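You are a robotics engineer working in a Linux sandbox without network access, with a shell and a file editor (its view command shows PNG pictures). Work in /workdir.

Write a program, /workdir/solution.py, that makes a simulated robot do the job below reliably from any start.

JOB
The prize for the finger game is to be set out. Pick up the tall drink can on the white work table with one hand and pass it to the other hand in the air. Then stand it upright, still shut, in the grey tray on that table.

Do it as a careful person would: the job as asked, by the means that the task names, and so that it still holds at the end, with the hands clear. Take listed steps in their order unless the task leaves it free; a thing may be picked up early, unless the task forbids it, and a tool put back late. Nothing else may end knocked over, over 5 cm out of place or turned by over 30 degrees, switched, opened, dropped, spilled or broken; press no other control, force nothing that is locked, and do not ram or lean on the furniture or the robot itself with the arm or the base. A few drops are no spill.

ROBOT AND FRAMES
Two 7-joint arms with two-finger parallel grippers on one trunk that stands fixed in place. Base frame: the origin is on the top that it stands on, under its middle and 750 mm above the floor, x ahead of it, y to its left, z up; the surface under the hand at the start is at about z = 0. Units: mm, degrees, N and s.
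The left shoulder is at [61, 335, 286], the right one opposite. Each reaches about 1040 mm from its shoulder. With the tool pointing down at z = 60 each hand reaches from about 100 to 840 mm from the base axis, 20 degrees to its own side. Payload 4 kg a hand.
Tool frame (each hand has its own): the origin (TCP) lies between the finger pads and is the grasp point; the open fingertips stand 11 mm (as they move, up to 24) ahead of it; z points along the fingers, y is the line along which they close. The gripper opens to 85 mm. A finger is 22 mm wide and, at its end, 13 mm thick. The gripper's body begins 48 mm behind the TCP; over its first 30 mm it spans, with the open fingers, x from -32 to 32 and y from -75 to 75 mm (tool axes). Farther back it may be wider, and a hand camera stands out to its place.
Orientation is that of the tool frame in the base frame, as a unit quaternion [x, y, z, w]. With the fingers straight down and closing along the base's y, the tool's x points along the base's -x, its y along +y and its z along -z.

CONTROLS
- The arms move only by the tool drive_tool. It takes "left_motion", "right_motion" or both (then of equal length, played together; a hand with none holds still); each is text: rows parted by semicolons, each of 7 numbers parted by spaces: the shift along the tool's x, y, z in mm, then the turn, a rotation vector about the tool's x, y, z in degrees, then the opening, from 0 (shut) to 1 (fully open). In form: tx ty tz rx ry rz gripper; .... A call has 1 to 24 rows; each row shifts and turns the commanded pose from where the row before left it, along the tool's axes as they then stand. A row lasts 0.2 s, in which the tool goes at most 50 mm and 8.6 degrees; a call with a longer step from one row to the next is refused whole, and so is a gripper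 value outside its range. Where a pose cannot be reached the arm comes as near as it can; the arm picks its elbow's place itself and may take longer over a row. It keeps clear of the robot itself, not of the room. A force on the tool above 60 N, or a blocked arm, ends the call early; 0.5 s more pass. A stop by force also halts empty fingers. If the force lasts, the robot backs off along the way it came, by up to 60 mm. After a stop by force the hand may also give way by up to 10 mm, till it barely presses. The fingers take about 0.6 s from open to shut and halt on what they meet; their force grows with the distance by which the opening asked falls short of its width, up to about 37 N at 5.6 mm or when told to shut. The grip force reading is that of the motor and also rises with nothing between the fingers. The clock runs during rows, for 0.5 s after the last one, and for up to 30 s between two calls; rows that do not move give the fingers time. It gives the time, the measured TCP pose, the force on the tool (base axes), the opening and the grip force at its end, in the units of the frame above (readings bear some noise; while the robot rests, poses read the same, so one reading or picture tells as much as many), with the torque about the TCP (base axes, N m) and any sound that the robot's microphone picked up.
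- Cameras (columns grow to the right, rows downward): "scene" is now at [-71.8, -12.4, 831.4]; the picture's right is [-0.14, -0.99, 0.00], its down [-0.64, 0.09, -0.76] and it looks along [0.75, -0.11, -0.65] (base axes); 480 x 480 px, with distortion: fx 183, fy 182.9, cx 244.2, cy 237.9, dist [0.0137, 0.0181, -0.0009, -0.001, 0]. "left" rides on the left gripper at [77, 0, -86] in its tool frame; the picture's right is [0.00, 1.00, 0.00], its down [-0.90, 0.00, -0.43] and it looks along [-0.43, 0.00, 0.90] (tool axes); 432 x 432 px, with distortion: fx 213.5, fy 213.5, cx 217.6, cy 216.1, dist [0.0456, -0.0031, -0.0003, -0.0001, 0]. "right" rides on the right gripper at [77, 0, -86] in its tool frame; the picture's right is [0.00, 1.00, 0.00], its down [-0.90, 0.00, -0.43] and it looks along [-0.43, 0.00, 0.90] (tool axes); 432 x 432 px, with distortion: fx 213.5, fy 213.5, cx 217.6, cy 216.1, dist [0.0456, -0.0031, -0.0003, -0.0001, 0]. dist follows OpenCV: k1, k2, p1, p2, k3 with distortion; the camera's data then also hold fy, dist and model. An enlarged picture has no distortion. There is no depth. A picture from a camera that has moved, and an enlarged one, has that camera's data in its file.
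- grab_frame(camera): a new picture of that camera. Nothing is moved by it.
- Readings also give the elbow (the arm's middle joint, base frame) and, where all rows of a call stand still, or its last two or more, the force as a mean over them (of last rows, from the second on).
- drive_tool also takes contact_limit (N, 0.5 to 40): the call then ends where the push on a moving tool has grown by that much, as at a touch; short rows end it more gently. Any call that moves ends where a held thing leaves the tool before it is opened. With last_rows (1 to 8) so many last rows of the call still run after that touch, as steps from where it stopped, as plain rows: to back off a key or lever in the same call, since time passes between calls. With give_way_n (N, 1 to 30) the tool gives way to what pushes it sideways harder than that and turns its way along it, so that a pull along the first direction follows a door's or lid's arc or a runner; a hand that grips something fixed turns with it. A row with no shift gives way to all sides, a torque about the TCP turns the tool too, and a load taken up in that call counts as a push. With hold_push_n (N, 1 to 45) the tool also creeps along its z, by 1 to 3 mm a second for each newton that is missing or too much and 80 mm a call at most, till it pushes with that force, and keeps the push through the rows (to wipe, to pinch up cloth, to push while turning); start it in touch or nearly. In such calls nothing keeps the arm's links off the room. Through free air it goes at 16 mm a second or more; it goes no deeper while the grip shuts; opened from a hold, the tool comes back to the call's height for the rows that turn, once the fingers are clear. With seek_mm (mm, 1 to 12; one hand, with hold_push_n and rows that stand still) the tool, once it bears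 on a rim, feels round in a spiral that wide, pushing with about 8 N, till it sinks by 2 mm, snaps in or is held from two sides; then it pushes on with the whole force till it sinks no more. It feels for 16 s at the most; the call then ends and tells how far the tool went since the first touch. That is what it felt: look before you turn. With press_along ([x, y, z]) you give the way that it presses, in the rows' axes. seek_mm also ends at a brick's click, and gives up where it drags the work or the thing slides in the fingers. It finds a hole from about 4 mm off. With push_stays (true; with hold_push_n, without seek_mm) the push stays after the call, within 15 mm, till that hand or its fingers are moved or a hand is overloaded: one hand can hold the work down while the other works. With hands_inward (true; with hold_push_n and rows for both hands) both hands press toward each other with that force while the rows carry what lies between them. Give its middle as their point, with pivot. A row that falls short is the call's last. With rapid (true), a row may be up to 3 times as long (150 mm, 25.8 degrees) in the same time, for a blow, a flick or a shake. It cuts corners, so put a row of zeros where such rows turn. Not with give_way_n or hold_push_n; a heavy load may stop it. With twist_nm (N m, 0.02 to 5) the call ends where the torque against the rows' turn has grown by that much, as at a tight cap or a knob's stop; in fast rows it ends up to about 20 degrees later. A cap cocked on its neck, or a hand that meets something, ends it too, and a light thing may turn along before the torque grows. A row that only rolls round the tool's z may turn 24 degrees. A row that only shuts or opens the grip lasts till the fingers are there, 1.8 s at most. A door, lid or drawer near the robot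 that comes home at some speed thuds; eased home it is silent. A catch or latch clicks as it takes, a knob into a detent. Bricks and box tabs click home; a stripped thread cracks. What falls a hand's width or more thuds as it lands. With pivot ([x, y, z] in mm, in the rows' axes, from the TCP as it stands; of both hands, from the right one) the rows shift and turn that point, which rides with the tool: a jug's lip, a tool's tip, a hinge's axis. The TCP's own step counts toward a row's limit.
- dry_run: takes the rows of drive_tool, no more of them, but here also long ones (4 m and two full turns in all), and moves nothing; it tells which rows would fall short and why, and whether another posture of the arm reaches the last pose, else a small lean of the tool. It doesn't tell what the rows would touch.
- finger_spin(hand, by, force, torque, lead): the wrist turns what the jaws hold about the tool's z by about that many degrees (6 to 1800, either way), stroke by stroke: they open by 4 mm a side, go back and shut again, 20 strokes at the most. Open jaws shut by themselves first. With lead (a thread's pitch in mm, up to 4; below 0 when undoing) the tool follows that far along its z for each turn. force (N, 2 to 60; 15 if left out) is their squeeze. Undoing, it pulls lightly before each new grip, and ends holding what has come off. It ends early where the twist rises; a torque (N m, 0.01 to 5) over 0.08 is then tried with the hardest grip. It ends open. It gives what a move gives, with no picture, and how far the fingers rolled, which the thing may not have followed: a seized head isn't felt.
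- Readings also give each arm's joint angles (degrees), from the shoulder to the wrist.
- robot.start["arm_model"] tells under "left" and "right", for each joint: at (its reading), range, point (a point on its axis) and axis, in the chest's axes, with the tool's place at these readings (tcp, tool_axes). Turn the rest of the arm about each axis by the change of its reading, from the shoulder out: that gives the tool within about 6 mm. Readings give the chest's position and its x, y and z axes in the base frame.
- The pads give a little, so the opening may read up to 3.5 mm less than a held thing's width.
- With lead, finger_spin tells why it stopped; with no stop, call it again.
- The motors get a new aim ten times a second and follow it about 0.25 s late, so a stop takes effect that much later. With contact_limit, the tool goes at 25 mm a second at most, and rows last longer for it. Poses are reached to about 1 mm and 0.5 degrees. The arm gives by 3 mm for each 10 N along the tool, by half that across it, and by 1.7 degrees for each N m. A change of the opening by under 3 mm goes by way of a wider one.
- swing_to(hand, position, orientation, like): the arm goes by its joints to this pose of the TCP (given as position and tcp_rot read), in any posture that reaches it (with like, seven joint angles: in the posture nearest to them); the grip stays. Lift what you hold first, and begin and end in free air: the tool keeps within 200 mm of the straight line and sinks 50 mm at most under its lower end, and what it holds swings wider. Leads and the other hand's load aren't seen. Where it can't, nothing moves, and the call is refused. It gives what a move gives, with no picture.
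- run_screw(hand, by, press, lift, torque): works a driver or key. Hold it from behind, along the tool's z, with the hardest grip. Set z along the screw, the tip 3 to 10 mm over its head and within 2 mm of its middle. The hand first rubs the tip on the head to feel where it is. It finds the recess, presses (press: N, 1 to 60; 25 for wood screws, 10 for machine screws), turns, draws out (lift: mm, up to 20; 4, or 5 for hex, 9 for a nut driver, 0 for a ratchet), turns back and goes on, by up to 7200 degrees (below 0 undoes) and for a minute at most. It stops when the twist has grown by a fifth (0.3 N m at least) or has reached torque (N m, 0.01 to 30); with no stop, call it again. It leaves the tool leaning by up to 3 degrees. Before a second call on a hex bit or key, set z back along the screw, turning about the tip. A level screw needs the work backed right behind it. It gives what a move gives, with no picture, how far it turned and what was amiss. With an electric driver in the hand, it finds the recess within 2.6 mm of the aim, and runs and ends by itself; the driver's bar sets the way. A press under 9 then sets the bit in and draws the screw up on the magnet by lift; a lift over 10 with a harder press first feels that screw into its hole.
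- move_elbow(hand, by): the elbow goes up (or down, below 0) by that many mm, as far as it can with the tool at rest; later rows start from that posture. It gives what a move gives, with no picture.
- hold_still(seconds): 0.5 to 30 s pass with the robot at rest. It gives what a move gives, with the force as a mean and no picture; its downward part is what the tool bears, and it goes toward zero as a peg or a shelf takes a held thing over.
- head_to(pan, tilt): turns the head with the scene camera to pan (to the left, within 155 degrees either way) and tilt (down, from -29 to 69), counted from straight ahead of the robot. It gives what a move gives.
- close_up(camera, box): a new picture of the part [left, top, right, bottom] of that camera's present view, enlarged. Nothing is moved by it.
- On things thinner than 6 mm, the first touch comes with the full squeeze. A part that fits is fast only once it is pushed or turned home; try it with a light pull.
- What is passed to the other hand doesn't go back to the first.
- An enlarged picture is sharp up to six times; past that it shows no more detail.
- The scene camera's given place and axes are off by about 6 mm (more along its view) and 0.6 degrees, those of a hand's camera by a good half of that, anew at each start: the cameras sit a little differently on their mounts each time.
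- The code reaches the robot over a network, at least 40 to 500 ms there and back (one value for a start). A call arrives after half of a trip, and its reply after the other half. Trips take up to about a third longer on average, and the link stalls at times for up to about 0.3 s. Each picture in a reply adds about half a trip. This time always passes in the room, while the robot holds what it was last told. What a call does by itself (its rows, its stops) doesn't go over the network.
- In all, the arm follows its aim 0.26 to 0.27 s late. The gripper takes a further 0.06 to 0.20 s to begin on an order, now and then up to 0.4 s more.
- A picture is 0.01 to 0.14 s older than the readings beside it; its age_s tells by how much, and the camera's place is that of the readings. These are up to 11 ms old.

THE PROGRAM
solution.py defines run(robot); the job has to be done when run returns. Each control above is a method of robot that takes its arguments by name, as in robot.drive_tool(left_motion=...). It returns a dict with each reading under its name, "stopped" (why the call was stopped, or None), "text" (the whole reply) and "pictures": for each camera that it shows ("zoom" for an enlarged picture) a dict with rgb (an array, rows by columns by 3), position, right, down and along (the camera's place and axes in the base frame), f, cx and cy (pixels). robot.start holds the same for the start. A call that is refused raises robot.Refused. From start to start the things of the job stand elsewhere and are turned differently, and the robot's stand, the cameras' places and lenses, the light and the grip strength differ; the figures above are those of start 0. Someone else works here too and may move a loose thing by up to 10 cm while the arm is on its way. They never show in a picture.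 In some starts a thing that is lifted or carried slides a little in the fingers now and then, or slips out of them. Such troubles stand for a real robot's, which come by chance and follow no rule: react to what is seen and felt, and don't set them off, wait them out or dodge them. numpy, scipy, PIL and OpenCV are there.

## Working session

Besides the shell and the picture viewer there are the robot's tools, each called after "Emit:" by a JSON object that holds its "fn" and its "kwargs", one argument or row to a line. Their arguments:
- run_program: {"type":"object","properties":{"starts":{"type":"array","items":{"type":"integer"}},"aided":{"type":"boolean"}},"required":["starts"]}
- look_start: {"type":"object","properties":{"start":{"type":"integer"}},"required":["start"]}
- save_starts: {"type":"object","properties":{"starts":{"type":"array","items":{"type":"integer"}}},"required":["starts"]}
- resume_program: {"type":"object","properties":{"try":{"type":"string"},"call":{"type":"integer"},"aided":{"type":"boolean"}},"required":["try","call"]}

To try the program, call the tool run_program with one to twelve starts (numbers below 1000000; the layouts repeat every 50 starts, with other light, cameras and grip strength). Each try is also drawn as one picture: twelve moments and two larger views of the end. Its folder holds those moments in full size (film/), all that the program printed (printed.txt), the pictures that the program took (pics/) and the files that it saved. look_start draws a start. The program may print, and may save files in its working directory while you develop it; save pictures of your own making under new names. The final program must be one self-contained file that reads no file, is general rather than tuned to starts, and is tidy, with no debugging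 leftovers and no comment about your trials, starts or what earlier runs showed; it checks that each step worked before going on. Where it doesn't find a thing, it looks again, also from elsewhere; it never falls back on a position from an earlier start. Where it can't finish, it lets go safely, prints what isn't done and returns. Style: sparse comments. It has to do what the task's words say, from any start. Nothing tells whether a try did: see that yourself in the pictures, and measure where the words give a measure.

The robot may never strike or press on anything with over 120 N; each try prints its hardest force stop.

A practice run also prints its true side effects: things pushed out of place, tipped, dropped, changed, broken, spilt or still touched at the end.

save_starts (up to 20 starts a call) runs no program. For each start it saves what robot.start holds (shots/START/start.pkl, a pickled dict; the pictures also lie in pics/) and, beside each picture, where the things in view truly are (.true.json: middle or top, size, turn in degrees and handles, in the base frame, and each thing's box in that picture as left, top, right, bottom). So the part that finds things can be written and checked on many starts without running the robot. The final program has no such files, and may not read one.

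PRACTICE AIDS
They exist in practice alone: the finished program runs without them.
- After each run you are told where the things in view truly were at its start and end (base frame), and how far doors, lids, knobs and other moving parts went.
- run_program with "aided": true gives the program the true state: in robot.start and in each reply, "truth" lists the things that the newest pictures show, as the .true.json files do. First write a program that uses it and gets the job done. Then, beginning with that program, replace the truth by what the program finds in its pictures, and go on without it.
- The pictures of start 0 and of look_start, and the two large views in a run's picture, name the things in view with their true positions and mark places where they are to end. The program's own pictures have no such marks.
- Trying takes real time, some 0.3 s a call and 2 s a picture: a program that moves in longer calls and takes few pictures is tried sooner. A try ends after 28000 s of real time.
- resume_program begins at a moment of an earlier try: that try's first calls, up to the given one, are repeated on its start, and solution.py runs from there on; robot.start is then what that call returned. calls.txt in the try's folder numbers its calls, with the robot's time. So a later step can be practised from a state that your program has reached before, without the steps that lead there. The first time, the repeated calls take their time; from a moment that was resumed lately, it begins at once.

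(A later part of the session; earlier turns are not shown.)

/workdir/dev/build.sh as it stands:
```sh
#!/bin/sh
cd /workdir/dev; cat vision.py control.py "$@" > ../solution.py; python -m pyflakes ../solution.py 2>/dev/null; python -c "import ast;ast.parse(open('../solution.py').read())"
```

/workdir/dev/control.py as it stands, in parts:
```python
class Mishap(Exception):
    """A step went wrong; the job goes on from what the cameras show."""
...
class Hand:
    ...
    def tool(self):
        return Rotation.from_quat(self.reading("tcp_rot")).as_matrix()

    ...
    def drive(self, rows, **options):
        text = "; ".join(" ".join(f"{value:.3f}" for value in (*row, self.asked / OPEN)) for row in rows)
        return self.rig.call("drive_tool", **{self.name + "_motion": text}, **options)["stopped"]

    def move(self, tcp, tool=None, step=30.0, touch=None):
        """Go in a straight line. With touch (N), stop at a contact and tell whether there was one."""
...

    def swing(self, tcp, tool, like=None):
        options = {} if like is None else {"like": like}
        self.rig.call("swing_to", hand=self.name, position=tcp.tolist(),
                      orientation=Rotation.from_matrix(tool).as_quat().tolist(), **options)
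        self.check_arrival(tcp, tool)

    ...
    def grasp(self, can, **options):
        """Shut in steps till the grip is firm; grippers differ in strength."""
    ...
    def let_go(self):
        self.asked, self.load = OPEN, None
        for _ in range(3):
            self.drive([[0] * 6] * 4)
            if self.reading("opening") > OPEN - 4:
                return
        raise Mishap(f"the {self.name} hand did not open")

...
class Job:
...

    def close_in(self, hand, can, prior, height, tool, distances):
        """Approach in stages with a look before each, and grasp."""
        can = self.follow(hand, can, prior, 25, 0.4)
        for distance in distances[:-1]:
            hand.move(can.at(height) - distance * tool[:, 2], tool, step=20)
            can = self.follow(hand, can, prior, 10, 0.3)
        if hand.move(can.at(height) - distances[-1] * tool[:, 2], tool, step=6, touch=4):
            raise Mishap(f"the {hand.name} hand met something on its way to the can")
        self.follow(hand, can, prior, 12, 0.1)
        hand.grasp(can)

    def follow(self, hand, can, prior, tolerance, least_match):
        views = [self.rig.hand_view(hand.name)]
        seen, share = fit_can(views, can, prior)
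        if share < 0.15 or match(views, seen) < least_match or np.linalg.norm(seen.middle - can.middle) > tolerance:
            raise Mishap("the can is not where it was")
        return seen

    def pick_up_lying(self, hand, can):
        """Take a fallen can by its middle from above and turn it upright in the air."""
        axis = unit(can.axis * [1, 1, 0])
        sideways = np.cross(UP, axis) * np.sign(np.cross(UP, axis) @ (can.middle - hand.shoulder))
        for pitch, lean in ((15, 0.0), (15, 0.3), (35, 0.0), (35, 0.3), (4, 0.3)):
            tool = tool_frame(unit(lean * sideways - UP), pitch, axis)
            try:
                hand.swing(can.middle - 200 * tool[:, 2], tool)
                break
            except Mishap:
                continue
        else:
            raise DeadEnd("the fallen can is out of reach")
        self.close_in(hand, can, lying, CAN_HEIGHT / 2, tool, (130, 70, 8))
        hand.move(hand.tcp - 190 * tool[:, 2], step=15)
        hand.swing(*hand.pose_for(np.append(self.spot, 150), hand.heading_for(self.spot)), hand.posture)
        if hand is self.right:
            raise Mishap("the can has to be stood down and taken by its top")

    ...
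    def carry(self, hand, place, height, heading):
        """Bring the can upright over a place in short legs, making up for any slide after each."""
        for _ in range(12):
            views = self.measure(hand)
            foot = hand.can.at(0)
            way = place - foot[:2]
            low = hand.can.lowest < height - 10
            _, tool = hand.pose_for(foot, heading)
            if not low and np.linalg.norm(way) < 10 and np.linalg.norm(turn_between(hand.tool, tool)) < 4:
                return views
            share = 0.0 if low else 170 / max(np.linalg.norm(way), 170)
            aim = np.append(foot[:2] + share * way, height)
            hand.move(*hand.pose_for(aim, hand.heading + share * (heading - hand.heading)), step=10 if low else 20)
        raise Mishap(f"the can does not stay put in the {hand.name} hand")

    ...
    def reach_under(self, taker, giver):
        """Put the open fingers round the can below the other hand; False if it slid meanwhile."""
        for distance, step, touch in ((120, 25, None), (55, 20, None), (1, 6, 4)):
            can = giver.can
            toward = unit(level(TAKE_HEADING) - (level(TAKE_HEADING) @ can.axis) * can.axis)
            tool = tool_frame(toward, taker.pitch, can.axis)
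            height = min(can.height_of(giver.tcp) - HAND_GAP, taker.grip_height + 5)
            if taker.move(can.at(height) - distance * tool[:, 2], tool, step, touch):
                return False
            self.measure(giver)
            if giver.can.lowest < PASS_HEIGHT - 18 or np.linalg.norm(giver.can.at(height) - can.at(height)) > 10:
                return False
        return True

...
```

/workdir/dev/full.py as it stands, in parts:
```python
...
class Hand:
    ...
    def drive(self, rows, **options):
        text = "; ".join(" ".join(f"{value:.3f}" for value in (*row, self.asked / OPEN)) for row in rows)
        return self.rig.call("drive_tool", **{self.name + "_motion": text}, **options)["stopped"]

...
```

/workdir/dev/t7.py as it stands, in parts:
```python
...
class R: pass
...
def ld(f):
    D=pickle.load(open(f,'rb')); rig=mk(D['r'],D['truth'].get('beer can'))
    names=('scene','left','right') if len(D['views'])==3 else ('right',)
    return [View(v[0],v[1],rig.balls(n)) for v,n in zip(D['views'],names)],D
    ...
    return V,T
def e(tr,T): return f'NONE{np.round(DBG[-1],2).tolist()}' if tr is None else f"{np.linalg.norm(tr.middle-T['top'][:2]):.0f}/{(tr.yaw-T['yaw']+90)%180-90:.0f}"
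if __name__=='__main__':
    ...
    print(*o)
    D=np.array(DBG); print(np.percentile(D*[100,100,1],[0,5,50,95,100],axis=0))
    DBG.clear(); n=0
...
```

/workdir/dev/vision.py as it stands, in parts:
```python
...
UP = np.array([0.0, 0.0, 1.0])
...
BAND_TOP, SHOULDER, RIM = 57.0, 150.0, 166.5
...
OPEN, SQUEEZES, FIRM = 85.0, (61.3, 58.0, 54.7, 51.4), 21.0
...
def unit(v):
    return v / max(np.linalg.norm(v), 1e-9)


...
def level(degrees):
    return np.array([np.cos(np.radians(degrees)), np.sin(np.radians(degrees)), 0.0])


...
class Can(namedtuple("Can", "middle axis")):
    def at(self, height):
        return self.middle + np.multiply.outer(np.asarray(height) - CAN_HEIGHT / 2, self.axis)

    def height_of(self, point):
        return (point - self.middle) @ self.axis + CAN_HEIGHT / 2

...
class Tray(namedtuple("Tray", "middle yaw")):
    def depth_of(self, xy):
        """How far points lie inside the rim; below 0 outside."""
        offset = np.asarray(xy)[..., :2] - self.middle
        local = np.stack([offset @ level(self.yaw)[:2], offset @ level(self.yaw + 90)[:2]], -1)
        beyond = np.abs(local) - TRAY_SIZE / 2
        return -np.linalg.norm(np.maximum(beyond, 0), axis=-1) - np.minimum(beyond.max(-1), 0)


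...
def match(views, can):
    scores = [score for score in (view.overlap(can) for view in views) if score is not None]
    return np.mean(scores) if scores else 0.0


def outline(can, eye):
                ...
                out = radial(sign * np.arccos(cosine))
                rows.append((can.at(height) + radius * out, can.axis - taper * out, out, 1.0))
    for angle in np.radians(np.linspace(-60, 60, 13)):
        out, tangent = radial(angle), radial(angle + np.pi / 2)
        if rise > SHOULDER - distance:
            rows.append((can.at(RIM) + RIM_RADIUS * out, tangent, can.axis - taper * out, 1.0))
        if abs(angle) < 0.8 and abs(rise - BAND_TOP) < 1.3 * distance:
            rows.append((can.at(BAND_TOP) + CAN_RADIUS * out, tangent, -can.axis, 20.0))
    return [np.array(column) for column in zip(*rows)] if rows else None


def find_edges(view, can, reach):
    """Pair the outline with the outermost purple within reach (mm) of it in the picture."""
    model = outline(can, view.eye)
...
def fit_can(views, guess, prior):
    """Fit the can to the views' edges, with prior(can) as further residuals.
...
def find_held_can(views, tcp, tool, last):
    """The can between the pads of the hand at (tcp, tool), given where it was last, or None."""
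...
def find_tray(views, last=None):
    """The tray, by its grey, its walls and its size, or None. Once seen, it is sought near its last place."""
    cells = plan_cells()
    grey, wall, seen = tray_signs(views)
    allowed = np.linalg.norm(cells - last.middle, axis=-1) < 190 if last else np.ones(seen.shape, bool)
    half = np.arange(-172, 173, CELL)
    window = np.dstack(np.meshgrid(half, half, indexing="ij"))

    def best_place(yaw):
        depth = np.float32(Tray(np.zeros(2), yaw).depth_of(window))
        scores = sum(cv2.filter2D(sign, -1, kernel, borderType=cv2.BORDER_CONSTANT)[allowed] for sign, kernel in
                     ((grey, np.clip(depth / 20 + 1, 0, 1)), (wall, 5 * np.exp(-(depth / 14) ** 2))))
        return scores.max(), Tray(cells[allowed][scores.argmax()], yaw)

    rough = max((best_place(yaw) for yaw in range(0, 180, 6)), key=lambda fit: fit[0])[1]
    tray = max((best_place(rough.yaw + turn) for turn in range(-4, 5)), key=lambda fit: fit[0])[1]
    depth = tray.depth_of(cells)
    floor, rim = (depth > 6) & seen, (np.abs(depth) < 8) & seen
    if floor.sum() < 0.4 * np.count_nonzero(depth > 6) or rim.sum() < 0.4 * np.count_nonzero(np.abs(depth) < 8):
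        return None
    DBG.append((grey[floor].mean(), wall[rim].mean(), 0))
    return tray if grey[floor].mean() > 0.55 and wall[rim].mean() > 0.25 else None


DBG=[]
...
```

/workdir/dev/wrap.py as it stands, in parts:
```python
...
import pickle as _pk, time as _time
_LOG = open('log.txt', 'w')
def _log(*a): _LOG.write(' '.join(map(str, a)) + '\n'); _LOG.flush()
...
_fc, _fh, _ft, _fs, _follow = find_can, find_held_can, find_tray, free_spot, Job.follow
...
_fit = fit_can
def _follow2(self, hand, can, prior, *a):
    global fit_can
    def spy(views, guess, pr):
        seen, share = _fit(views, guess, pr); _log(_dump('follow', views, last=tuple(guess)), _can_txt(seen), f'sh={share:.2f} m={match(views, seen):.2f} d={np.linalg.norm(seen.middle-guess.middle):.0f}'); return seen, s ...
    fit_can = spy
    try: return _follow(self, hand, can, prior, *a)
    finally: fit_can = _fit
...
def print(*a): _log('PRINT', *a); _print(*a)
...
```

```bash
cd /workdir/dev; python - <<'E'
s=open('vision.py').read()
s=s.replace("    DBG.append((grey[floor].mean(), wall[rim].mean(), 0))\n","").replace("\n\nDBG=[]\n","\n\n").replace("wall[rim].mean() > 0.25","wall[rim].mean() > 0.4")
s=s.replace("else None\n\n\n\ndef free","else None\n\n\ndef free")
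open('vision.py','w').write(s)
s=open('t7.py').read()
s=s.replace("f'NONE{np.round(DBG[-1],2).tolist()}'","'NONE'")
s=s[:s.index("    D=np.array(DBG)")]
open('t7.py','w').write(s)
E
grep -n -A3 "wall\[rim\]" vision.py; sed -n 10,50p ../runs/009_start74/log.txt | sed 's/ q=\[[^]]*\]//; s/ tray=.*//; s/drive_tool//' | cut -c1-150
```

```text
380:    return tray if grey[floor].mean() > 0.55 and wall[rim].mean() > 0.4 else None
381-
382-
383-def free_spot(views, tray, can):
   spot [620,-112]
#12 t=33.5  right n=4 ask=85.0 p=[519,-334,249] F=[-0.7,-0.8,-0.8] op=85.3 gf=0.1 can=[601,-274,84]t0
   v03 follow [596,-275,85] t0.0 err=[-5,-1,1] tt=0 sh=0.29 m=0.66 d=5
#14 t=35.4  right n=4 ask=85.0 p=[517,-335,176] F=[-0.5,-0.2,-0.7] op=85.3 gf=0.0 can=[601,-274,84]t0
   v04 follow [600,-273,85] t0.0 err=[-1,1,1] tt=0 sh=0.69 m=0.88 d=5
#16 t=37.2  right n=3 ask=85.0 p=[561,-304,153] F=[0,0.2,-0.1] op=85.3 gf=0.0 can=[601,-274,84]t0
   v05 follow [595,-277,85] t0.0 err=[-6,-3,1] tt=0 sh=0.36 m=0.51 d=7
#18 t=40.3  right n=8 ask=85.0 p=[593,-279,133] F=[0.3,0,-0.8] op=85.3 gf=0.0 can=[601,-274,84]t0
   v06 follow [594,-278,85] t0.0 err=[-7,-4,1] tt=0 sh=0.27 m=0.57 d=1
#20 t=42.7  right n=4 ask=61.3 p=[593,-279,133] F=[0.1,-1.6,-0.3] op=65.5 gf=7.9 can=[601,-274,84]t0
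#21 t=44.3  right n=4 ask=58.0 p=[593,-280,133] F=[-0.1,-1,0.8] op=64.8 gf=16.5 can=[601,-274,84]t0
#22 t=45.8  right n=4 ask=54.7 p=[593,-280,133] F=[0.2,-0.7,0.8] op=64.8 gf=20.3 can=[601,-274,84]t0
#23 t=47.2  right n=4 ask=51.4 p=[593,-280,133] F=[0.5,0,0.2] op=64.8 gf=20.9 can=[601,-274,84]t0
   v07 held [598,-278,85] t1.5 err=[-3,-4,1] tt=0 h=132 m=0.44 1.3s
#27 t=51.3  right n=7 ask=51.4 p=[592,-278,194] F=[-0.3,-0.1,-5.2] op=64.8 gf=20.5 can=[600,-272,145]t1
   v08 held [597,-276,147] t1.9 err=[-3,-4,2] tt=1 h=131 m=0.45 1.2s
#31 t=55.7  right n=9 ask=51.4 p=[614,-116,194] F=[0.1,-0.1,-5.7] op=64.8 gf=20.1 can=[616,-106,145]t0
   v09 held [616,-116,146] t3.0 err=[-0,-10,0] tt=0 h=132 m=0.49 1.2s
#35 t=60.7  left n=12 ask=85.0 p=[575,-4,169] F=[-0.2,0.4,0.1] op=85.2 gf=0.0 can=[616,-106,146]t0
   v10 held [616,-114,146] t1.9 err=[-0,-8,0] tt=0 h=132 m=0.50 1.3s
#39 t=64.2  left n=4 ask=85.0 p=[596,-63,159] F=[0.3,0.5,0.1] op=85.2 gf=0.1 can=[616,-106,146]t0
   v11 held [616,-115,148] t3.5 err=[-0,-9,2] tt=0 h=131 m=0.48 1.4s
#43 t=69.1  left n=10 ask=85.0 p=[616,-115,151] F=[-0.1,-0.8,-0.7] op=85.2 gf=0.0 can=[616,-106,146]t0
   v12 held [615,-111,147] t1.5 err=[-1,-5,1] tt=0 h=131 m=0.47 1.4s
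#47 t=72.9  left n=4 ask=61.3 p=[617,-114,151] F=[2.1,0.9,1] op=63.6 gf=4.4 can=[615,-108,145]t2
#48 t=74.6  left n=4 ask=58.0 p=[617,-115,151] F=[3.9,2,0.7] op=63.4 gf=13.2 can=[615,-108,145]t2
#49 t=76.0  left n=4 ask=54.7 p=[617,-114,151] F=[2.7,-0.5,1.5] op=63.4 gf=20.4 can=[615,-108,145]t2
#50 t=77.5  left n=4 ask=51.4 p=[617,-114,151] F=[3.1,1.2,-0.3] op=63.4 gf=20.9 can=[615,-108,145]t2
#51 t=79.2  right n=4 ask=85.0 p=[615,-116,194] F=[0,1.3,-0.3] op=84.8 gf=0.1 can=[614,-109,144]t1
#52 t=81.2  right n=7 ask=85.0 p=[606,-170,221] F=[-0.2,-1.1,0.2] op=84.8 gf=0.0 can=[614,-109,144]t1
#53 t=82.7  right n=4 ask=85.0 p=[591,-250,260] F=[-0.1,-0.1,0.2] op=84.8 gf=0.0 can=[614,-109,144]t2
   v13 held [612,-104,145] t1.4 err=[-2,5,1] tt=1 h=90 m=0.69 1.4s
#57 t=85.8  left n=2 ask=51.4 p=[614,-113,168] F=[0.4,0,-5] op=63.4 gf=21.2 can=[612,-108,162]t2
   v14 held [610,-102,163] t0.9 err=[-2,6,1] tt=2 h=90 m=0.70 1.4s
#61 t=90.3  left n=9 ask=51.4 p=[555,46,164] F=[0.8,0,-4] op=63.4 gf=20.4 can=[552,52,152]t6
   v15 held [549,57,154] t4.2 err=[-3,5,2] tt=6 h=93 m=0.66 1.2s
#65 t=94.3  left n=7 ask=51.4 p=[513,160,172] F=[0.3,0.3,-4.7] op=63.4 gf=20.5 can=[509,167,161]t2
   v16 held [505,172,164] t0.9 err=[-4,7,3] tt=1 h=92 m=0.65 1.3s
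   v17 tray NONE
#69 t=99.4  right n=10 ask=85.0 p=[561,-271,320] F=[-0.7,-0.6,0.2] op=84.8 gf=0.0 can=[509,166,161]t1
#70 t=100.5 head_to right n=1 ask=0.0 p=[561,-271,320] F=[0.3,-0.4,0.1] op=84.8 gf=0.1 can=[509,166,161]t1
```

```bash
cd /workdir/dev; cat > t9.py <<'E'
from t7 import *
from multiprocessing import Pool
import full
def one(f):
    V,D=ld(f); T=D['truth'].get('beer can')
    if T is None: return None
    for v,g in zip(V,G): v.error=g
    can=find_held_can(V,D['tcp'],D['tool'],Can(*D['last']))
    if can is None: print('NONE',f); return None
    e=(can.middle-T['centre']); R=D['tool']; hd=np.cross(UP,R[:,1])
    return e@hd,e@R[:,1],e[2],can.tilt-T['tilt'],R[2,2]<-0.35
fs=sorted(glob.glob('../runs/00[89]_*/v*_held.pkl')+glob.glob('../runs/01*/v*_held.pkl'))
np.set_printoptions(precision=1)
for G in eval(sys.argv[1]):
    with Pool(8) as p: E=np.array([e for e in p.map(one,fs) if e])
    for k in (1,0): X=E[E[:,4]==k,:4]; print(G,'right' if k else 'left ',len(X),X.mean(0),X.std(0),np.abs(X).max(0))
E
nproc; cat vision.py control.py > full.py; OMP_NUM_THREADS=1 python t9.py "[(8,2.5,2.5),(12,2.5,2.5),(12,2,2),(6,2.5,2.5)]"
```

```text
2
(8, 2.5, 2.5) right 83 [ 0.2  0.2 -0.1  0.3] [3.1 0.7 2.  0.9] [9.9 2.2 4.8 3.5]
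(8, 2.5, 2.5) left  60 [-2.9  0.  -0.8 -0.1] [2.9 0.4 1.6 0.8] [8.6 0.9 3.3 1.8]
(12, 2.5, 2.5) right 83 [ 0.1  0.2 -0.2  0.3] [3.2 0.7 2.  0.9] [10.3  2.2  5.   3.5]
(12, 2.5, 2.5) left  60 [-2.8  0.  -0.9 -0.1] [2.9 0.5 1.7 0.8] [8.7 0.9 3.6 1.8]
(12, 2, 2) right 83 [ 0.1  0.2 -0.1  0.4] [3.2 0.8 2.  0.9] [10.3  2.3  4.9  3.3]
(12, 2, 2) left  60 [-2.9  0.1 -0.8 -0.1] [3.  0.5 1.7 0.8] [8.9 1.1 3.7 2. ]
(6, 2.5, 2.5) right 83 [0.4 0.2 0.1 0.3] [3.1 0.7 1.9 0.8] [9.2 2.1 5.  3.4]
(6, 2.5, 2.5) left  60 [-3.  -0.  -0.7 -0.1] [3.  0.5 1.5 0.8] [8.5 0.9 3.1 1.8]
```

```bash
cd /workdir/dev; python - <<'E'
s=open('control.py').read()
old=s[s.index("    def close_in(self"):s.index("    def pick_up_lying")]
new='''    def close_in(self, hand, can, prior, height, tool, distances):
        """Approach in stages with a look before each, and grasp."""
        can = self.follow(can, prior, 25)
        for distance in distances:
            if not hand.reach(can.at(height), tool, distance):
                raise Mishap(f"the {hand.name} hand met something on its way to the can")
            can = self.follow(can, prior, 11)
        hand.grasp(can)

    def follow(self, can, prior, tolerance):
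        views = self.rig.views(can.middle, 330)
        seen, share = fit_can(views, can, prior)
        if share < 0.25 or match(views, seen) < 0.3 or np.linalg.norm(seen.middle - can.middle) > tolerance:
            raise Mishap("the can is not where it was")
        return seen

'''
s=s.replace(old,new)
s=s.replace("    def swing(self, tcp, tool, like=None):",'''    def reach(self, point, tool, distance):
        """Go to this distance short of a point, feeling the way when near; False if something is in the way."""
        aim = point - distance * tool[:, 2]
        if distance > 30:
            return not self.move(aim, tool, step=22)
        if self.move(aim, tool, step=6, touch=4):
            if np.linalg.norm(aim - self.tcp) > 9:
                return False
            self.move(self.tcp - 3 * tool[:, 2])
        return True

    def swing(self, tcp, tool, like=None):''')
s=s.replace("for distance, step, touch in ((120, 25, None), (55, 20, None), (1, 6, 4)):","for distance in (120, 55, 2):")
s=s.replace("if taker.move(can.at(height) - distance * tool[:, 2], tool, step, touch):","if not taker.reach(can.at(height), tool, distance):")
s=s.replace("""            foot = hand.can.at(0)
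            way =""","""            if hand.can.lowest < 15 and hand.can.height_of(hand.tcp) > SHOULDER - 4:
                hand.let_go()
                raise Mishap(f"the can slid down to the table in the {hand.name} hand")
            foot = hand.can.at(0)
            way =""")
open('control.py','w').write(s)
s=open('wrap.py').read()
s=s.replace("def _follow2(self, hand, can, prior, *a):","def _follow2(self, can, prior, *a):").replace("_follow(self, hand, can, prior, *a)","_follow(self, can, prior, *a)")
s=s.replace("_LOG = open('log.txt', 'w')","import os as _os\n_LOG = open('log.txt', 'w'); _LOG.write(_os.getcwd() + '\\n')")
open('wrap.py','w').write(s)
E
cat > stress.py <<'E'


# ---------------- development: forced mishaps ----------------
import zlib as _z
def _mode(job):
    p = [t for t in job.rig.robot.start['truth'] if t['name'] == 'beer can'][0]['centre']
    return MODES[min(MODES, key=lambda k: np.hypot(k[0] - p[0], k[1] - p[1]))]
def _drop(hand, tilt=0, roll=0, low=None):
    if tilt or roll:
        can = hand.can; R = Rotation.from_rotvec(np.radians(tilt) * hand.tool[:, 1] + np.radians(roll) * level(hand.heading)).as_matrix()
        foot = can.at(0); new = foot.copy(); new[2] = low
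        hand.move(new + R @ (hand.tcp - foot), R @ hand.tool, step=10)
    keep = hand.asked, hand.load
    hand.asked = OPEN; hand.drive([[0] * 6] * 3)
    if tilt or roll: hand.load = None; hand.move(hand.tcp - 90 * hand.tool[:, 2] + 60 * UP)
    hand.asked, hand.load = keep; hand.drive([[0] * 6] * 3)
    _log('PRINT forced drop')
_carry, _done = Job.carry, set()
def _carry2(self, hand, place, height, heading):
    m = _mode(self)
    if m[0] == hand.name and not _done:
        _done.add(1)
        where = m[1]
        if where == 'rim':
            u = unit(np.append(self.spot - self.tray.middle, 0))[:2]
            place2 = min((self.tray.middle + k * u for k in range(0, 200, 2)), key=lambda p: abs(self.tray.depth_of(p) + 10))
        else: place2 = {'spot': self.spot, 'goal': place}[where]
        _carry(self, hand, place2, height, heading); _drop(hand, *m[2:])
    return _carry(self, hand, place, height, heading)
Job.carry = _carry2
_pick, _sit, _fcx = Job.pick_up, Job.stand_in_tray, find_can
def _pick2(self, hand):
    global find_can
    m = _mode(self)
    if m[0] == 'stale' and 1 not in _done:
        _done.add(1)
        def fake(views):
            global find_can
            find_can = _fcx; c = _fcx(views); return Can(c.middle + [*m[1], 0], c.axis)
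        find_can = fake
    return _pick(self, hand)
def _sit2(self):
    m = _mode(self)
    if m[0] == 'stale' and 2 not in _done: _done.add(2); self.tray = Tray(self.tray.middle + m[2], self.tray.yaw)
    return _sit(self)
Job.pick_up, Job.stand_in_tray = _pick2, _sit2
E
cat > modes1.py <<'E'
MODES = {(657,-213): ('right','spot'), (733,-11): ('left','goal'), (893,-166): ('left','rim'), (642,-195): ('right','spot',-30,0,22),
         (863,-114): ('left','spot',-30,0,22), (681,-41): ('stale',(-30,45),(60,-75)), (688,-12): ('right','spot',0,32,22), (704,-120): ('left','goal',-30,0,26)}
E
./build.sh wrap.py modes1.py stress.py
```

```text
(no output)
```

Emit:
{"fn": "run_program", "kwargs": {
  "starts": [51,102,118,56,58,59,54,55],
  "aided": true
}}

```text
start 51: the program ran to its end; ended at 89 s after 64 calls; force stops 0; side effects: can tipped; can was dropped, not set down; picture: runs/010_start51/film.png
truly, at the start (base frame, mm): beer can middle [657.0, -213.0, 84.0], turned 172.0 degrees; print tray top [588.0, 27.0, 3.0], turned 10.0 degrees; ring pull middle [657.0, -214.0, 165.0], turned 172.0 degrees; printed block middle [385.0, 60.0, 11.0], turned -86.0 degrees; sponge middle [385.0, -335.0, 16.0]; tumbler middle [500.0, -450.0, 46.0], turned -90.0 degrees; kitchen scale middle [260.0, 260.0, 9.0], turned -90.0 degrees; scrap cup middle [340.0, -470.0, 33.0], turned -90.0 degrees; support scrap middle [357.0, -470.0, 10.0], turned -10.0 degrees; support scrap middle [332.0, -456.0, 10.0], turned -90.0 degrees; printed gear middle [238.0, 25.0, 9.0], turned -73.0 degrees; support scrap middle [332.0, -484.0, 10.0], turned -50.0 degrees; printed gear middle [210.0, 70.0, 9.0], turned -90.0 degrees; sanding block middle [210.0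, -320.0, 15.0], turned 5.0 degrees; glue stick middle [530.0, -570.0, 49.0], turned -90.0 degrees; pliers middle [238.0, -208.0, 8.0], turned -20.0 degrees
truly, at the end (base frame, mm): beer can middle [735.0, -105.0, 32.0], turned -63.0 degrees; print tray top [588.0, 27.0, 3.0], turned 10.0 degrees; tumbler middle [500.0, -450.0, 46.0], turned -90.0 degrees; sponge middle [385.0, -335.0, 16.0]; printed block middle [385.0, 60.0, 11.0], turned -86.0 degrees; kitchen scale middle [260.0, 260.0, 9.0], turned -90.0 degrees; glue stick middle [530.0, -570.0, 49.0], turned -90.0 degrees; scrap cup middle [340.0, -470.0, 33.0], turned -90.0 degrees; support scrap middle [357.0, -470.0, 10.0], turned -10.0 degrees; hex key middle [250.0, 460.0, 3.0], turned -10.0 degrees; kitchen scale tare button middle [174.0, 205.0, 19.0], slid to -0.0 (shut 0.0, open 2.0); support scrap middle [332.0, -484.0, 10.0], turned -50.0 degrees
truly, parts that move: kitchen scale tare button slides from 0 (shut) to 2 (open) mm: -0 at the start, -0 to -0 on the way, -0 at the end
Taking it up again: the can slipped out of the right hand.
Not done: the can was not passed from hand to hand or stood in the tray, as the fallen can is out of reach.

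start 102: the program ran to its end; ended at 145 s after 127 calls; force stops 0; side effects: none; picture: runs/010_start102/film.png
truly, at the start (base frame, mm): beer can middle [733.0, -11.0, 84.0], turned 149.0 degrees; print tray top [560.0, 161.0, 3.0], turned -90.0 degrees; kitchen scale middle [310.0, 310.0, 9.0], turned -90.0 degrees; printed block middle [435.0, 110.0, 11.0], turned -86.0 degrees; kitchen scale tare button middle [224.0, 255.0, 19.0], slid to -0.0 (shut 0.0, open 2.0); sponge middle [435.0, -285.0, 16.0]; printed gear middle [260.0, 120.0, 9.0], turned -90.0 degrees; pliers middle [288.0, -158.0, 8.0], turned -20.0 degrees; ring pull middle [733.0, -12.0, 165.0], turned 149.0 degrees; hex key middle [300.0, 510.0, 3.0], turned -10.0 degrees; printed gear middle [288.0, 75.0, 9.0], turned -73.0 degrees; sanding block middle [260.0, -270.0, 15.0], turned 5.0 degrees; printed gear middle [240.0, 68.0, 9.0], turned -56.0 degrees; tumbler middle [550.0, -400.0, 46.0], turned -90.0 degrees; scrap cup middle [390.0, -420.0, 33.0], turned -90.0 degrees; support scrap middle [407.0, -420.0, 10.0], turned -10.0 degrees
truly, at the end (base frame, mm): beer can middle [573.0, 160.0, 88.0], turned -148.0 degrees; print tray top [560.0, 161.0, 3.0], turned -90.0 degrees; ring pull middle [573.0, 160.0, 169.0], turned -148.0 degrees; kitchen scale middle [310.0, 310.0, 9.0], turned -90.0 degrees; printed block middle [435.0, 110.0, 11.0], turned -86.0 degrees; tumbler middle [550.0, -400.0, 46.0], turned -90.0 degrees; sponge middle [435.0, -285.0, 16.0]; kitchen scale tare button middle [224.0, 255.0, 19.0], slid to -0.0 (shut 0.0, open 2.0); printed gear middle [260.0, 120.0, 9.0], turned -90.0 degrees; printed gear middle [288.0, 75.0,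 9.0], turned -73.0 degrees; glue stick middle [580.0, -520.0, 49.0], turned -90.0 degrees; hex key middle [300.0, 510.0, 3.0], turned -10.0 degrees; scrap cup middle [390.0, -420.0, 33.0], turned -90.0 degrees; printed gear middle [240.0, 68.0, 9.0], turned -56.0 degrees; sanding block middle [260.0, -270.0, 15.0], turned 5.0 degrees; pliers middle [288.0, -158.0, 8.0], turned -20.0 degrees
truly, parts that move: kitchen scale tare button slides from 0 (shut) to 2 (open) mm: -0 at the start, -0 to -0 on the way, -0 at the end; bed cleaner bottle trigger turns from 0 (shut) to 20 (open) degrees: -0 at the start, -0 to -0 on the way, -0 at the end
Taking it up again: the can slid down to the table in the left hand.
The can was passed from the right hand to the left and stands in the tray.

start 118: the program ran to its end; ended at 170 s after 135 calls; force stops 0; side effects: none; picture: runs/010_start118/film.png
truly, at the start (base frame, mm): beer can middle [893.0, -166.0, 84.0], turned -9.0 degrees; print tray top [588.0, 85.0, 3.0], turned 97.0 degrees; sponge middle [435.0, -285.0, 16.0]; tumbler middle [550.0, -400.0, 46.0], turned -90.0 degrees; printed block middle [435.0, 110.0, 11.0], turned -86.0 degrees; scrap cup middle [390.0, -420.0, 33.0], turned -90.0 degrees; support scrap middle [382.0, -406.0, 10.0], turned -90.0 degrees; support scrap middle [407.0, -420.0, 10.0], turned -10.0 degrees; support scrap middle [382.0, -434.0, 10.0], turned -50.0 degrees; sanding block middle [260.0, -270.0, 15.0], turned 5.0 degrees; printed gear middle [288.0, 75.0, 9.0], turned -73.0 degrees; printed gear middle [260.0, 120.0, 9.0], turned -90.0 degrees; pliers middle [288.0, -157.0, 8.0], turned -20.0 degrees; kitchen scale middle [310.0, 310.0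, 9.0], turned -90.0 degrees; glue stick middle [580.0, -520.0, 49.0], turned -90.0 degrees; printed gear middle [240.0, 68.0, 9.0], turned -56.0 degrees
truly, at the end (base frame, mm): beer can middle [583.0, 81.0, 88.0], turned 47.0 degrees; print tray top [588.0, 85.0, 3.0], turned 97.0 degrees; ring pull middle [583.0, 82.0, 169.0], turned 47.0 degrees; printed block middle [435.0, 110.0, 11.0], turned -86.0 degrees; tumbler middle [550.0, -400.0, 46.0], turned -90.0 degrees; kitchen scale middle [310.0, 310.0, 9.0], turned -90.0 degrees; sponge middle [435.0, -285.0, 16.0]; printed gear middle [288.0, 75.0, 9.0], turned -73.0 degrees; printed gear middle [260.0, 120.0, 9.0], turned -90.0 degrees; glue stick middle [580.0, -520.0, 49.0], turned -90.0 degrees; scrap cup middle [390.0, -420.0, 33.0], turned -90.0 degrees; printed gear middle [240.0, 68.0, 9.0], turned -56.0 degrees; hex key middle [300.0, 510.0, 3.0], turned -10.0 degrees; sanding block middle [260.0, -270.0, 15.0], turned 5.0 degrees; pliers middle [288.0, -157.0, 8.0], turned -20.0 degrees; bed cleaner bottle trigger middle [530.0, -689.0, 180.0], turned to -0.0 degrees (shut 0.0, open 20.0)
truly, parts that move: kitchen scale tare button slides from 0 (shut) to 2 (open) mm: -0 at the start, -0 to -0 on the way, -0 at the end; bed cleaner bottle trigger turns from 0 (shut) to 20 (open) degrees: -0 at the start, -0 to -0 on the way, -0 at the end
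Taking it up again: the can slipped out of the left hand.
Taking it up again: swing_to was refused: it found no way there; nothing moved.
The can was passed from the right hand to the left and stands in the tray.

start 56: the program ran to its end; ended at 218 s after 193 calls; force stops 0; side effects: none; picture: runs/010_start56/film.png
truly, at the start (base frame, mm): beer can middle [642.0, -195.0, 84.0], turned -149.0 degrees; print tray top [569.0, 80.0, 3.0], turned 76.0 degrees; ring pull middle [642.0, -196.0, 165.0], turned -149.0 degrees; tumbler middle [500.0, -350.0, 46.0], turned -90.0 degrees; printed block middle [385.0, 160.0, 11.0], turned -86.0 degrees; sponge middle [385.0, -235.0, 16.0]; scrap cup middle [340.0, -370.0, 33.0], turned -90.0 degrees; glue stick middle [530.0, -470.0, 49.0], turned -90.0 degrees; support scrap middle [357.0, -370.0, 10.0], turned -10.0 degrees; support scrap middle [332.0, -356.0, 10.0], turned -90.0 degrees; support scrap middle [332.0, -384.0, 10.0], turned -50.0 degrees; printed gear middle [238.0, 125.0, 9.0], turned -73.0 degrees; bed cleaner bottle trigger middle [479.0, -639.0, 180.0], turned to -0.0 degrees (shut 0.0, open 20.0); printed gear middle [210.0, 170.0, 9.0], turned -90.0 degrees; bed cleaner bottle middle [490.0, -610.0, 112.0], turned 70.0 degrees; printed gear middle [190.0, 118.0, 9.0], turned -56.0 degrees
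truly, at the end (base frame, mm): beer can middle [570.0, 92.0, 88.0], turned -58.0 degrees; print tray top [569.0, 80.0, 3.0], turned 76.0 degrees; ring pull middle [570.0, 92.0, 169.0], turned -58.0 degrees; tumbler middle [500.0, -350.0, 46.0], turned -90.0 degrees; printed block middle [385.0, 160.0, 11.0], turned -86.0 degrees; glue stick middle [530.0, -470.0, 49.0], turned -90.0 degrees; sponge middle [385.0, -235.0, 16.0]; support scrap middle [357.0, -370.0, 10.0], turned -10.0 degrees; scrap cup middle [340.0, -370.0, 33.0], turned -90.0 degrees; printed gear middle [238.0, 125.0, 9.0], turned -73.0 degrees; kitchen scale middle [260.0, 360.0, 9.0], turned -90.0 degrees; bed cleaner bottle middle [490.0, -610.0, 112.0], turned 70.0 degrees; printed gear middle [210.0, 170.0, 9.0], turned -90.0 degrees; bed cleaner bottle trigger middle [479.0, -639.0, 180.0], turned to -0.0 degrees (shut 0.0, open 20.0); printed gear middle [190.0, 118.0, 9.0], turned -56.0 degrees; kitchen scale tare button middle [174.0, 305.0, 19.0], slid to -0.0 (shut 0.0, open 2.0)
truly, parts that move: bed cleaner bottle trigger turns from 0 (shut) to 20 (open) degrees: -0 at the start, -0 to -0 on the way, -0 at the end; kitchen scale tare button slides from 0 (shut) to 2 (open) mm: -0 at the start, -0 to -0 on the way, -0 at the end
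Taking it up again: the can slipped out of the right hand.
Taking it up again: the can slipped out of the right hand.
Taking it up again: the can slipped out of the right hand.
The can was passed from the right hand to the left and stands in the tray.

start 58: the program ran to its end; ended at 155 s after 98 calls; force stops 0; side effects: can tipped; can was dropped, not set down; picture: runs/010_start58/film.png
truly, at the start (base frame, mm): beer can middle [863.0, -114.0, 84.0], turned 22.0 degrees; print tray top [510.0, 161.0, 3.0], turned -90.0 degrees; sponge middle [385.0, -285.0, 16.0]; tumbler middle [500.0, -400.0, 46.0], turned -90.0 degrees; printed block middle [385.0, 110.0, 11.0], turned -86.0 degrees; scrap cup middle [340.0, -420.0, 33.0], turned -90.0 degrees; support scrap middle [357.0, -420.0, 10.0], turned -10.0 degrees; support scrap middle [332.0, -406.0, 10.0], turned -90.0 degrees; kitchen scale middle [260.0, 310.0, 9.0], turned -90.0 degrees; printed gear middle [238.0, 75.0, 9.0], turned -73.0 degrees; glue stick middle [530.0, -520.0, 49.0], turned -90.0 degrees; support scrap middle [332.0, -434.0, 10.0], turned -50.0 degrees; printed gear middle [210.0, 120.0, 9.0], turned -90.0 degrees; pliers middle [238.0, -158.0, 8.0], turned -20.0 degrees; sanding block middle [210.0, -270.0, 15.0], turned 5.0 degrees; ring pull middle [863.0, -114.0, 165.0], turned 22.0 degrees
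truly, at the end (base frame, mm): beer can middle [652.0, -235.0, 32.0], turned -143.0 degrees; print tray top [510.0, 161.0, 3.0], turned -90.0 degrees; printed block middle [385.0, 110.0, 11.0], turned -86.0 degrees; bed cleaner bottle trigger middle [479.0, -689.0, 180.0], turned to -0.0 degrees (shut 0.0, open 20.0); tumbler middle [500.0, -400.0, 46.0], turned -90.0 degrees; glue stick middle [530.0, -520.0, 49.0], turned -90.0 degrees; kitchen scale middle [260.0, 310.0, 9.0], turned -90.0 degrees; bed cleaner bottle middle [490.0, -660.0, 112.0], turned 70.0 degrees; scrap cup middle [340.0, -420.0, 33.0], turned -90.0 degrees; support scrap middle [357.0, -420.0, 10.0], turned -10.0 degrees; sponge middle [385.0, -285.0, 16.0]; support scrap middle [332.0, -434.0, 10.0], turned -50.0 degrees; kitchen scale tare button middle [174.0, 255.0, 19.0], slid to -0.0 (shut 0.0, open 2.0); printed gear middle [238.0, 75.0, 9.0], turned -73.0 degrees; printed gear middle [210.0, 120.0, 9.0], turned -90.0 degrees
truly, parts that move: bed cleaner bottle trigger turns from 0 (shut) to 20 (open) degrees: -0 at the start, -0 to -0 on the way, -0 at the end; kitchen scale tare button slides from 0 (shut) to 2 (open) mm: -0 at the start, -0 to -0 on the way, -0 at the end
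Taking it up again: the can slipped out of the left hand.
Not done: the can was not stood in the tray, as the fallen can is out of reach.

start 59: the program ran to its end; ended at 159 s after 103 calls; force stops 0; side effects: none; picture: runs/010_start59/film.png
truly, at the start (base frame, mm): beer can middle [681.0, -41.0, 84.0], turned -152.0 degrees; print tray top [510.0, 161.0, 3.0], turned -90.0 degrees; sponge middle [385.0, -285.0, 16.0]; tumbler middle [500.0, -400.0, 46.0], turned -90.0 degrees; printed block middle [385.0, 110.0, 11.0], turned -86.0 degrees; scrap cup middle [340.0, -420.0, 33.0], turned -90.0 degrees; support scrap middle [357.0, -420.0, 10.0], turned -10.0 degrees; kitchen scale middle [260.0, 310.0, 9.0], turned -90.0 degrees; support scrap middle [332.0, -434.0, 10.0], turned -50.0 degrees; pliers middle [238.0, -157.0, 8.0], turned -20.0 degrees; glue stick middle [530.0, -520.0, 49.0], turned -90.0 degrees; printed gear middle [238.0, 75.0, 9.0], turned -73.0 degrees; sanding block middle [210.0, -270.0, 15.0], turned 5.0 degrees; printed gear middle [210.0, 120.0, 9.0], turned -90.0 degrees; printed gear middle [190.0, 68.0, 9.0], turned -56.0 degrees; marker pen middle [195.0, -410.0, 9.0], turned -78.0 degrees
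truly, at the end (base frame, mm): beer can middle [509.0, 168.0, 88.0], turned -105.0 degrees; print tray top [510.0, 161.0, 3.0], turned -90.0 degrees; ring pull middle [509.0, 168.0, 169.0], turned -105.0 degrees; tumbler middle [500.0, -400.0, 46.0], turned -90.0 degrees; kitchen scale middle [260.0, 310.0, 9.0], turned -90.0 degrees; printed block middle [385.0, 110.0, 11.0], turned -86.0 degrees; sponge middle [385.0, -285.0, 16.0]; kitchen scale tare button middle [174.0, 255.0, 19.0], slid to -0.0 (shut 0.0, open 2.0); glue stick middle [530.0, -520.0, 49.0], turned -90.0 degrees; hex key middle [250.0, 510.0, 3.0], turned -10.0 degrees; printed gear middle [210.0, 120.0, 9.0], turned -90.0 degrees; printed gear middle [238.0, 75.0, 9.0], turned -73.0 degrees; scrap cup middle [340.0, -420.0, 33.0], turned -90.0 degrees; printed gear middle [190.0, 68.0, 9.0], turned -56.0 degrees
truly, parts that move: kitchen scale tare button slides from 0 (shut) to 2 (open) mm: -0 at the start, -0 to -0 on the way, -0 at the end; bed cleaner bottle trigger turns from 0 (shut) to 20 (open) degrees: -0 at the start, -0 to -0 on the way, -0 at the end
Taking it up again: the can is not where it was.
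The can was passed from the right hand to the left and stands in the tray.

start 54: the program ran to its end; ended at 148 s after 122 calls; force stops 0; side effects: none; picture: runs/010_start54/film.png
truly, at the start (base frame, mm): beer can middle [688.0, -12.0, 84.0], turned 2.0 degrees; print tray top [510.0, 111.0, 3.0], turned -90.0 degrees; printed block middle [385.0, 60.0, 11.0], turned -86.0 degrees; kitchen scale middle [260.0, 260.0, 9.0], turned -90.0 degrees; sponge middle [385.0, -335.0, 16.0]; ring pull middle [688.0, -11.0, 165.0], turned 2.0 degrees; kitchen scale tare button middle [174.0, 205.0, 19.0], slid to -0.0 (shut 0.0, open 2.0); pliers middle [238.0, -207.0, 8.0], turned -20.0 degrees; printed gear middle [210.0, 70.0, 9.0], turned -90.0 degrees; printed gear middle [238.0, 25.0, 9.0], turned -73.0 degrees; sanding block middle [210.0, -320.0, 15.0], turned 5.0 degrees; printed gear middle [190.0, 18.0, 9.0], turned -56.0 degrees; tumbler middle [500.0, -450.0, 46.0], turned -90.0 degrees; hex key middle [250.0, 460.0, 3.0], turned -10.0 degrees; scrap cup middle [340.0, -470.0, 33.0], turned -90.0 degrees; support scrap middle [357.0, -470.0, 10.0], turned -10.0 degrees
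truly, at the end (base frame, mm): beer can middle [512.0, 106.0, 88.0], turned 38.0 degrees; print tray top [510.0, 111.0, 3.0], turned -90.0 degrees; ring pull middle [512.0, 107.0, 169.0], turned 38.0 degrees; printed block middle [385.0, 60.0, 11.0], turned -86.0 degrees; kitchen scale middle [260.0, 260.0, 9.0], turned -90.0 degrees; tumbler middle [500.0, -450.0, 46.0], turned -90.0 degrees; sponge middle [385.0, -335.0, 16.0]; kitchen scale tare button middle [174.0, 205.0, 19.0], slid to -0.0 (shut 0.0, open 2.0); printed gear middle [210.0, 70.0, 9.0], turned -90.0 degrees; hex key middle [250.0, 460.0, 3.0], turned -10.0 degrees; printed gear middle [238.0, 25.0, 9.0], turned -73.0 degrees; glue stick middle [530.0, -570.0, 49.0], turned -90.0 degrees; printed gear middle [190.0, 18.0, 9.0], turned -56.0 degrees; scrap cup middle [340.0, -470.0, 33.0], turned -90.0 degrees
truly, parts that move: kitchen scale tare button slides from 0 (shut) to 2 (open) mm: -0 at the start, -0 to -0 on the way, -0 at the end
Taking it up again: the can slipped out of the right hand.
The can was passed from the right hand to the left and stands in the tray.

start 55: the program ran to its end; ended at 191 s after 135 calls; force stops 0; side effects: none; picture: runs/010_start55/film.png
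truly, at the start (base frame, mm): beer can middle [704.0, -120.0, 84.0], turned -159.0 degrees; print tray top [510.0, 111.0, 3.0], turned -90.0 degrees; ring pull middle [704.0, -121.0, 165.0], turned -159.0 degrees; printed block middle [385.0, 60.0, 11.0], turned -86.0 degrees; sponge middle [385.0, -335.0, 16.0]; kitchen scale middle [260.0, 260.0, 9.0], turned -90.0 degrees; tumbler middle [500.0, -450.0, 46.0], turned -90.0 degrees; printed gear middle [238.0, 25.0, 9.0], turned -73.0 degrees; printed gear middle [210.0, 70.0, 9.0], turned -90.0 degrees; kitchen scale tare button middle [174.0, 205.0, 19.0], slid to -0.0 (shut 0.0, open 2.0); scrap cup middle [340.0, -470.0, 33.0], turned -90.0 degrees; printed gear middle [190.0, 18.0, 9.0], turned -56.0 degrees; support scrap middle [357.0, -470.0, 10.0], turned -10.0 degrees; support scrap middle [332.0, -456.0, 10.0], turned -90.0 degrees; pliers middle [238.0, -208.0, 8.0], turned -20.0 degrees; sanding block middle [210.0, -320.0, 15.0], turned 5.0 degrees
truly, at the end (base frame, mm): beer can middle [520.0, 108.0, 88.0], turned -112.0 degrees; print tray top [520.0, 101.0, 3.0], turned -91.0 degrees; ring pull middle [520.0, 108.0, 169.0], turned -112.0 degrees; printed block middle [385.0, 60.0, 11.0], turned -86.0 degrees; kitchen scale middle [260.0, 260.0, 9.0], turned -90.0 degrees; tumbler middle [500.0, -450.0, 46.0], turned -90.0 degrees; sponge middle [385.0, -335.0, 16.0]; kitchen scale tare button middle [174.0, 205.0, 19.0], slid to -0.0 (shut 0.0, open 2.0); printed gear middle [210.0, 70.0, 9.0], turned -90.0 degrees; printed gear middle [238.0, 25.0, 9.0], turned -73.0 degrees; hex key middle [250.0, 460.0, 3.0], turned -10.0 degrees; glue stick middle [530.0, -570.0, 49.0], turned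 -90.0 degrees; printed gear middle [190.0, 18.0, 9.0], turned -56.0 degrees; scrap cup middle [340.0, -470.0, 33.0], turned -90.0 degrees
truly, parts that move: kitchen scale tare button slides from 0 (shut) to 2 (open) mm: -0 at the start, -0 to -0 on the way, -0 at the end
Taking it up again: the can slipped out of the left hand.
The can was passed from the right hand to the left and stands in the tray.
```

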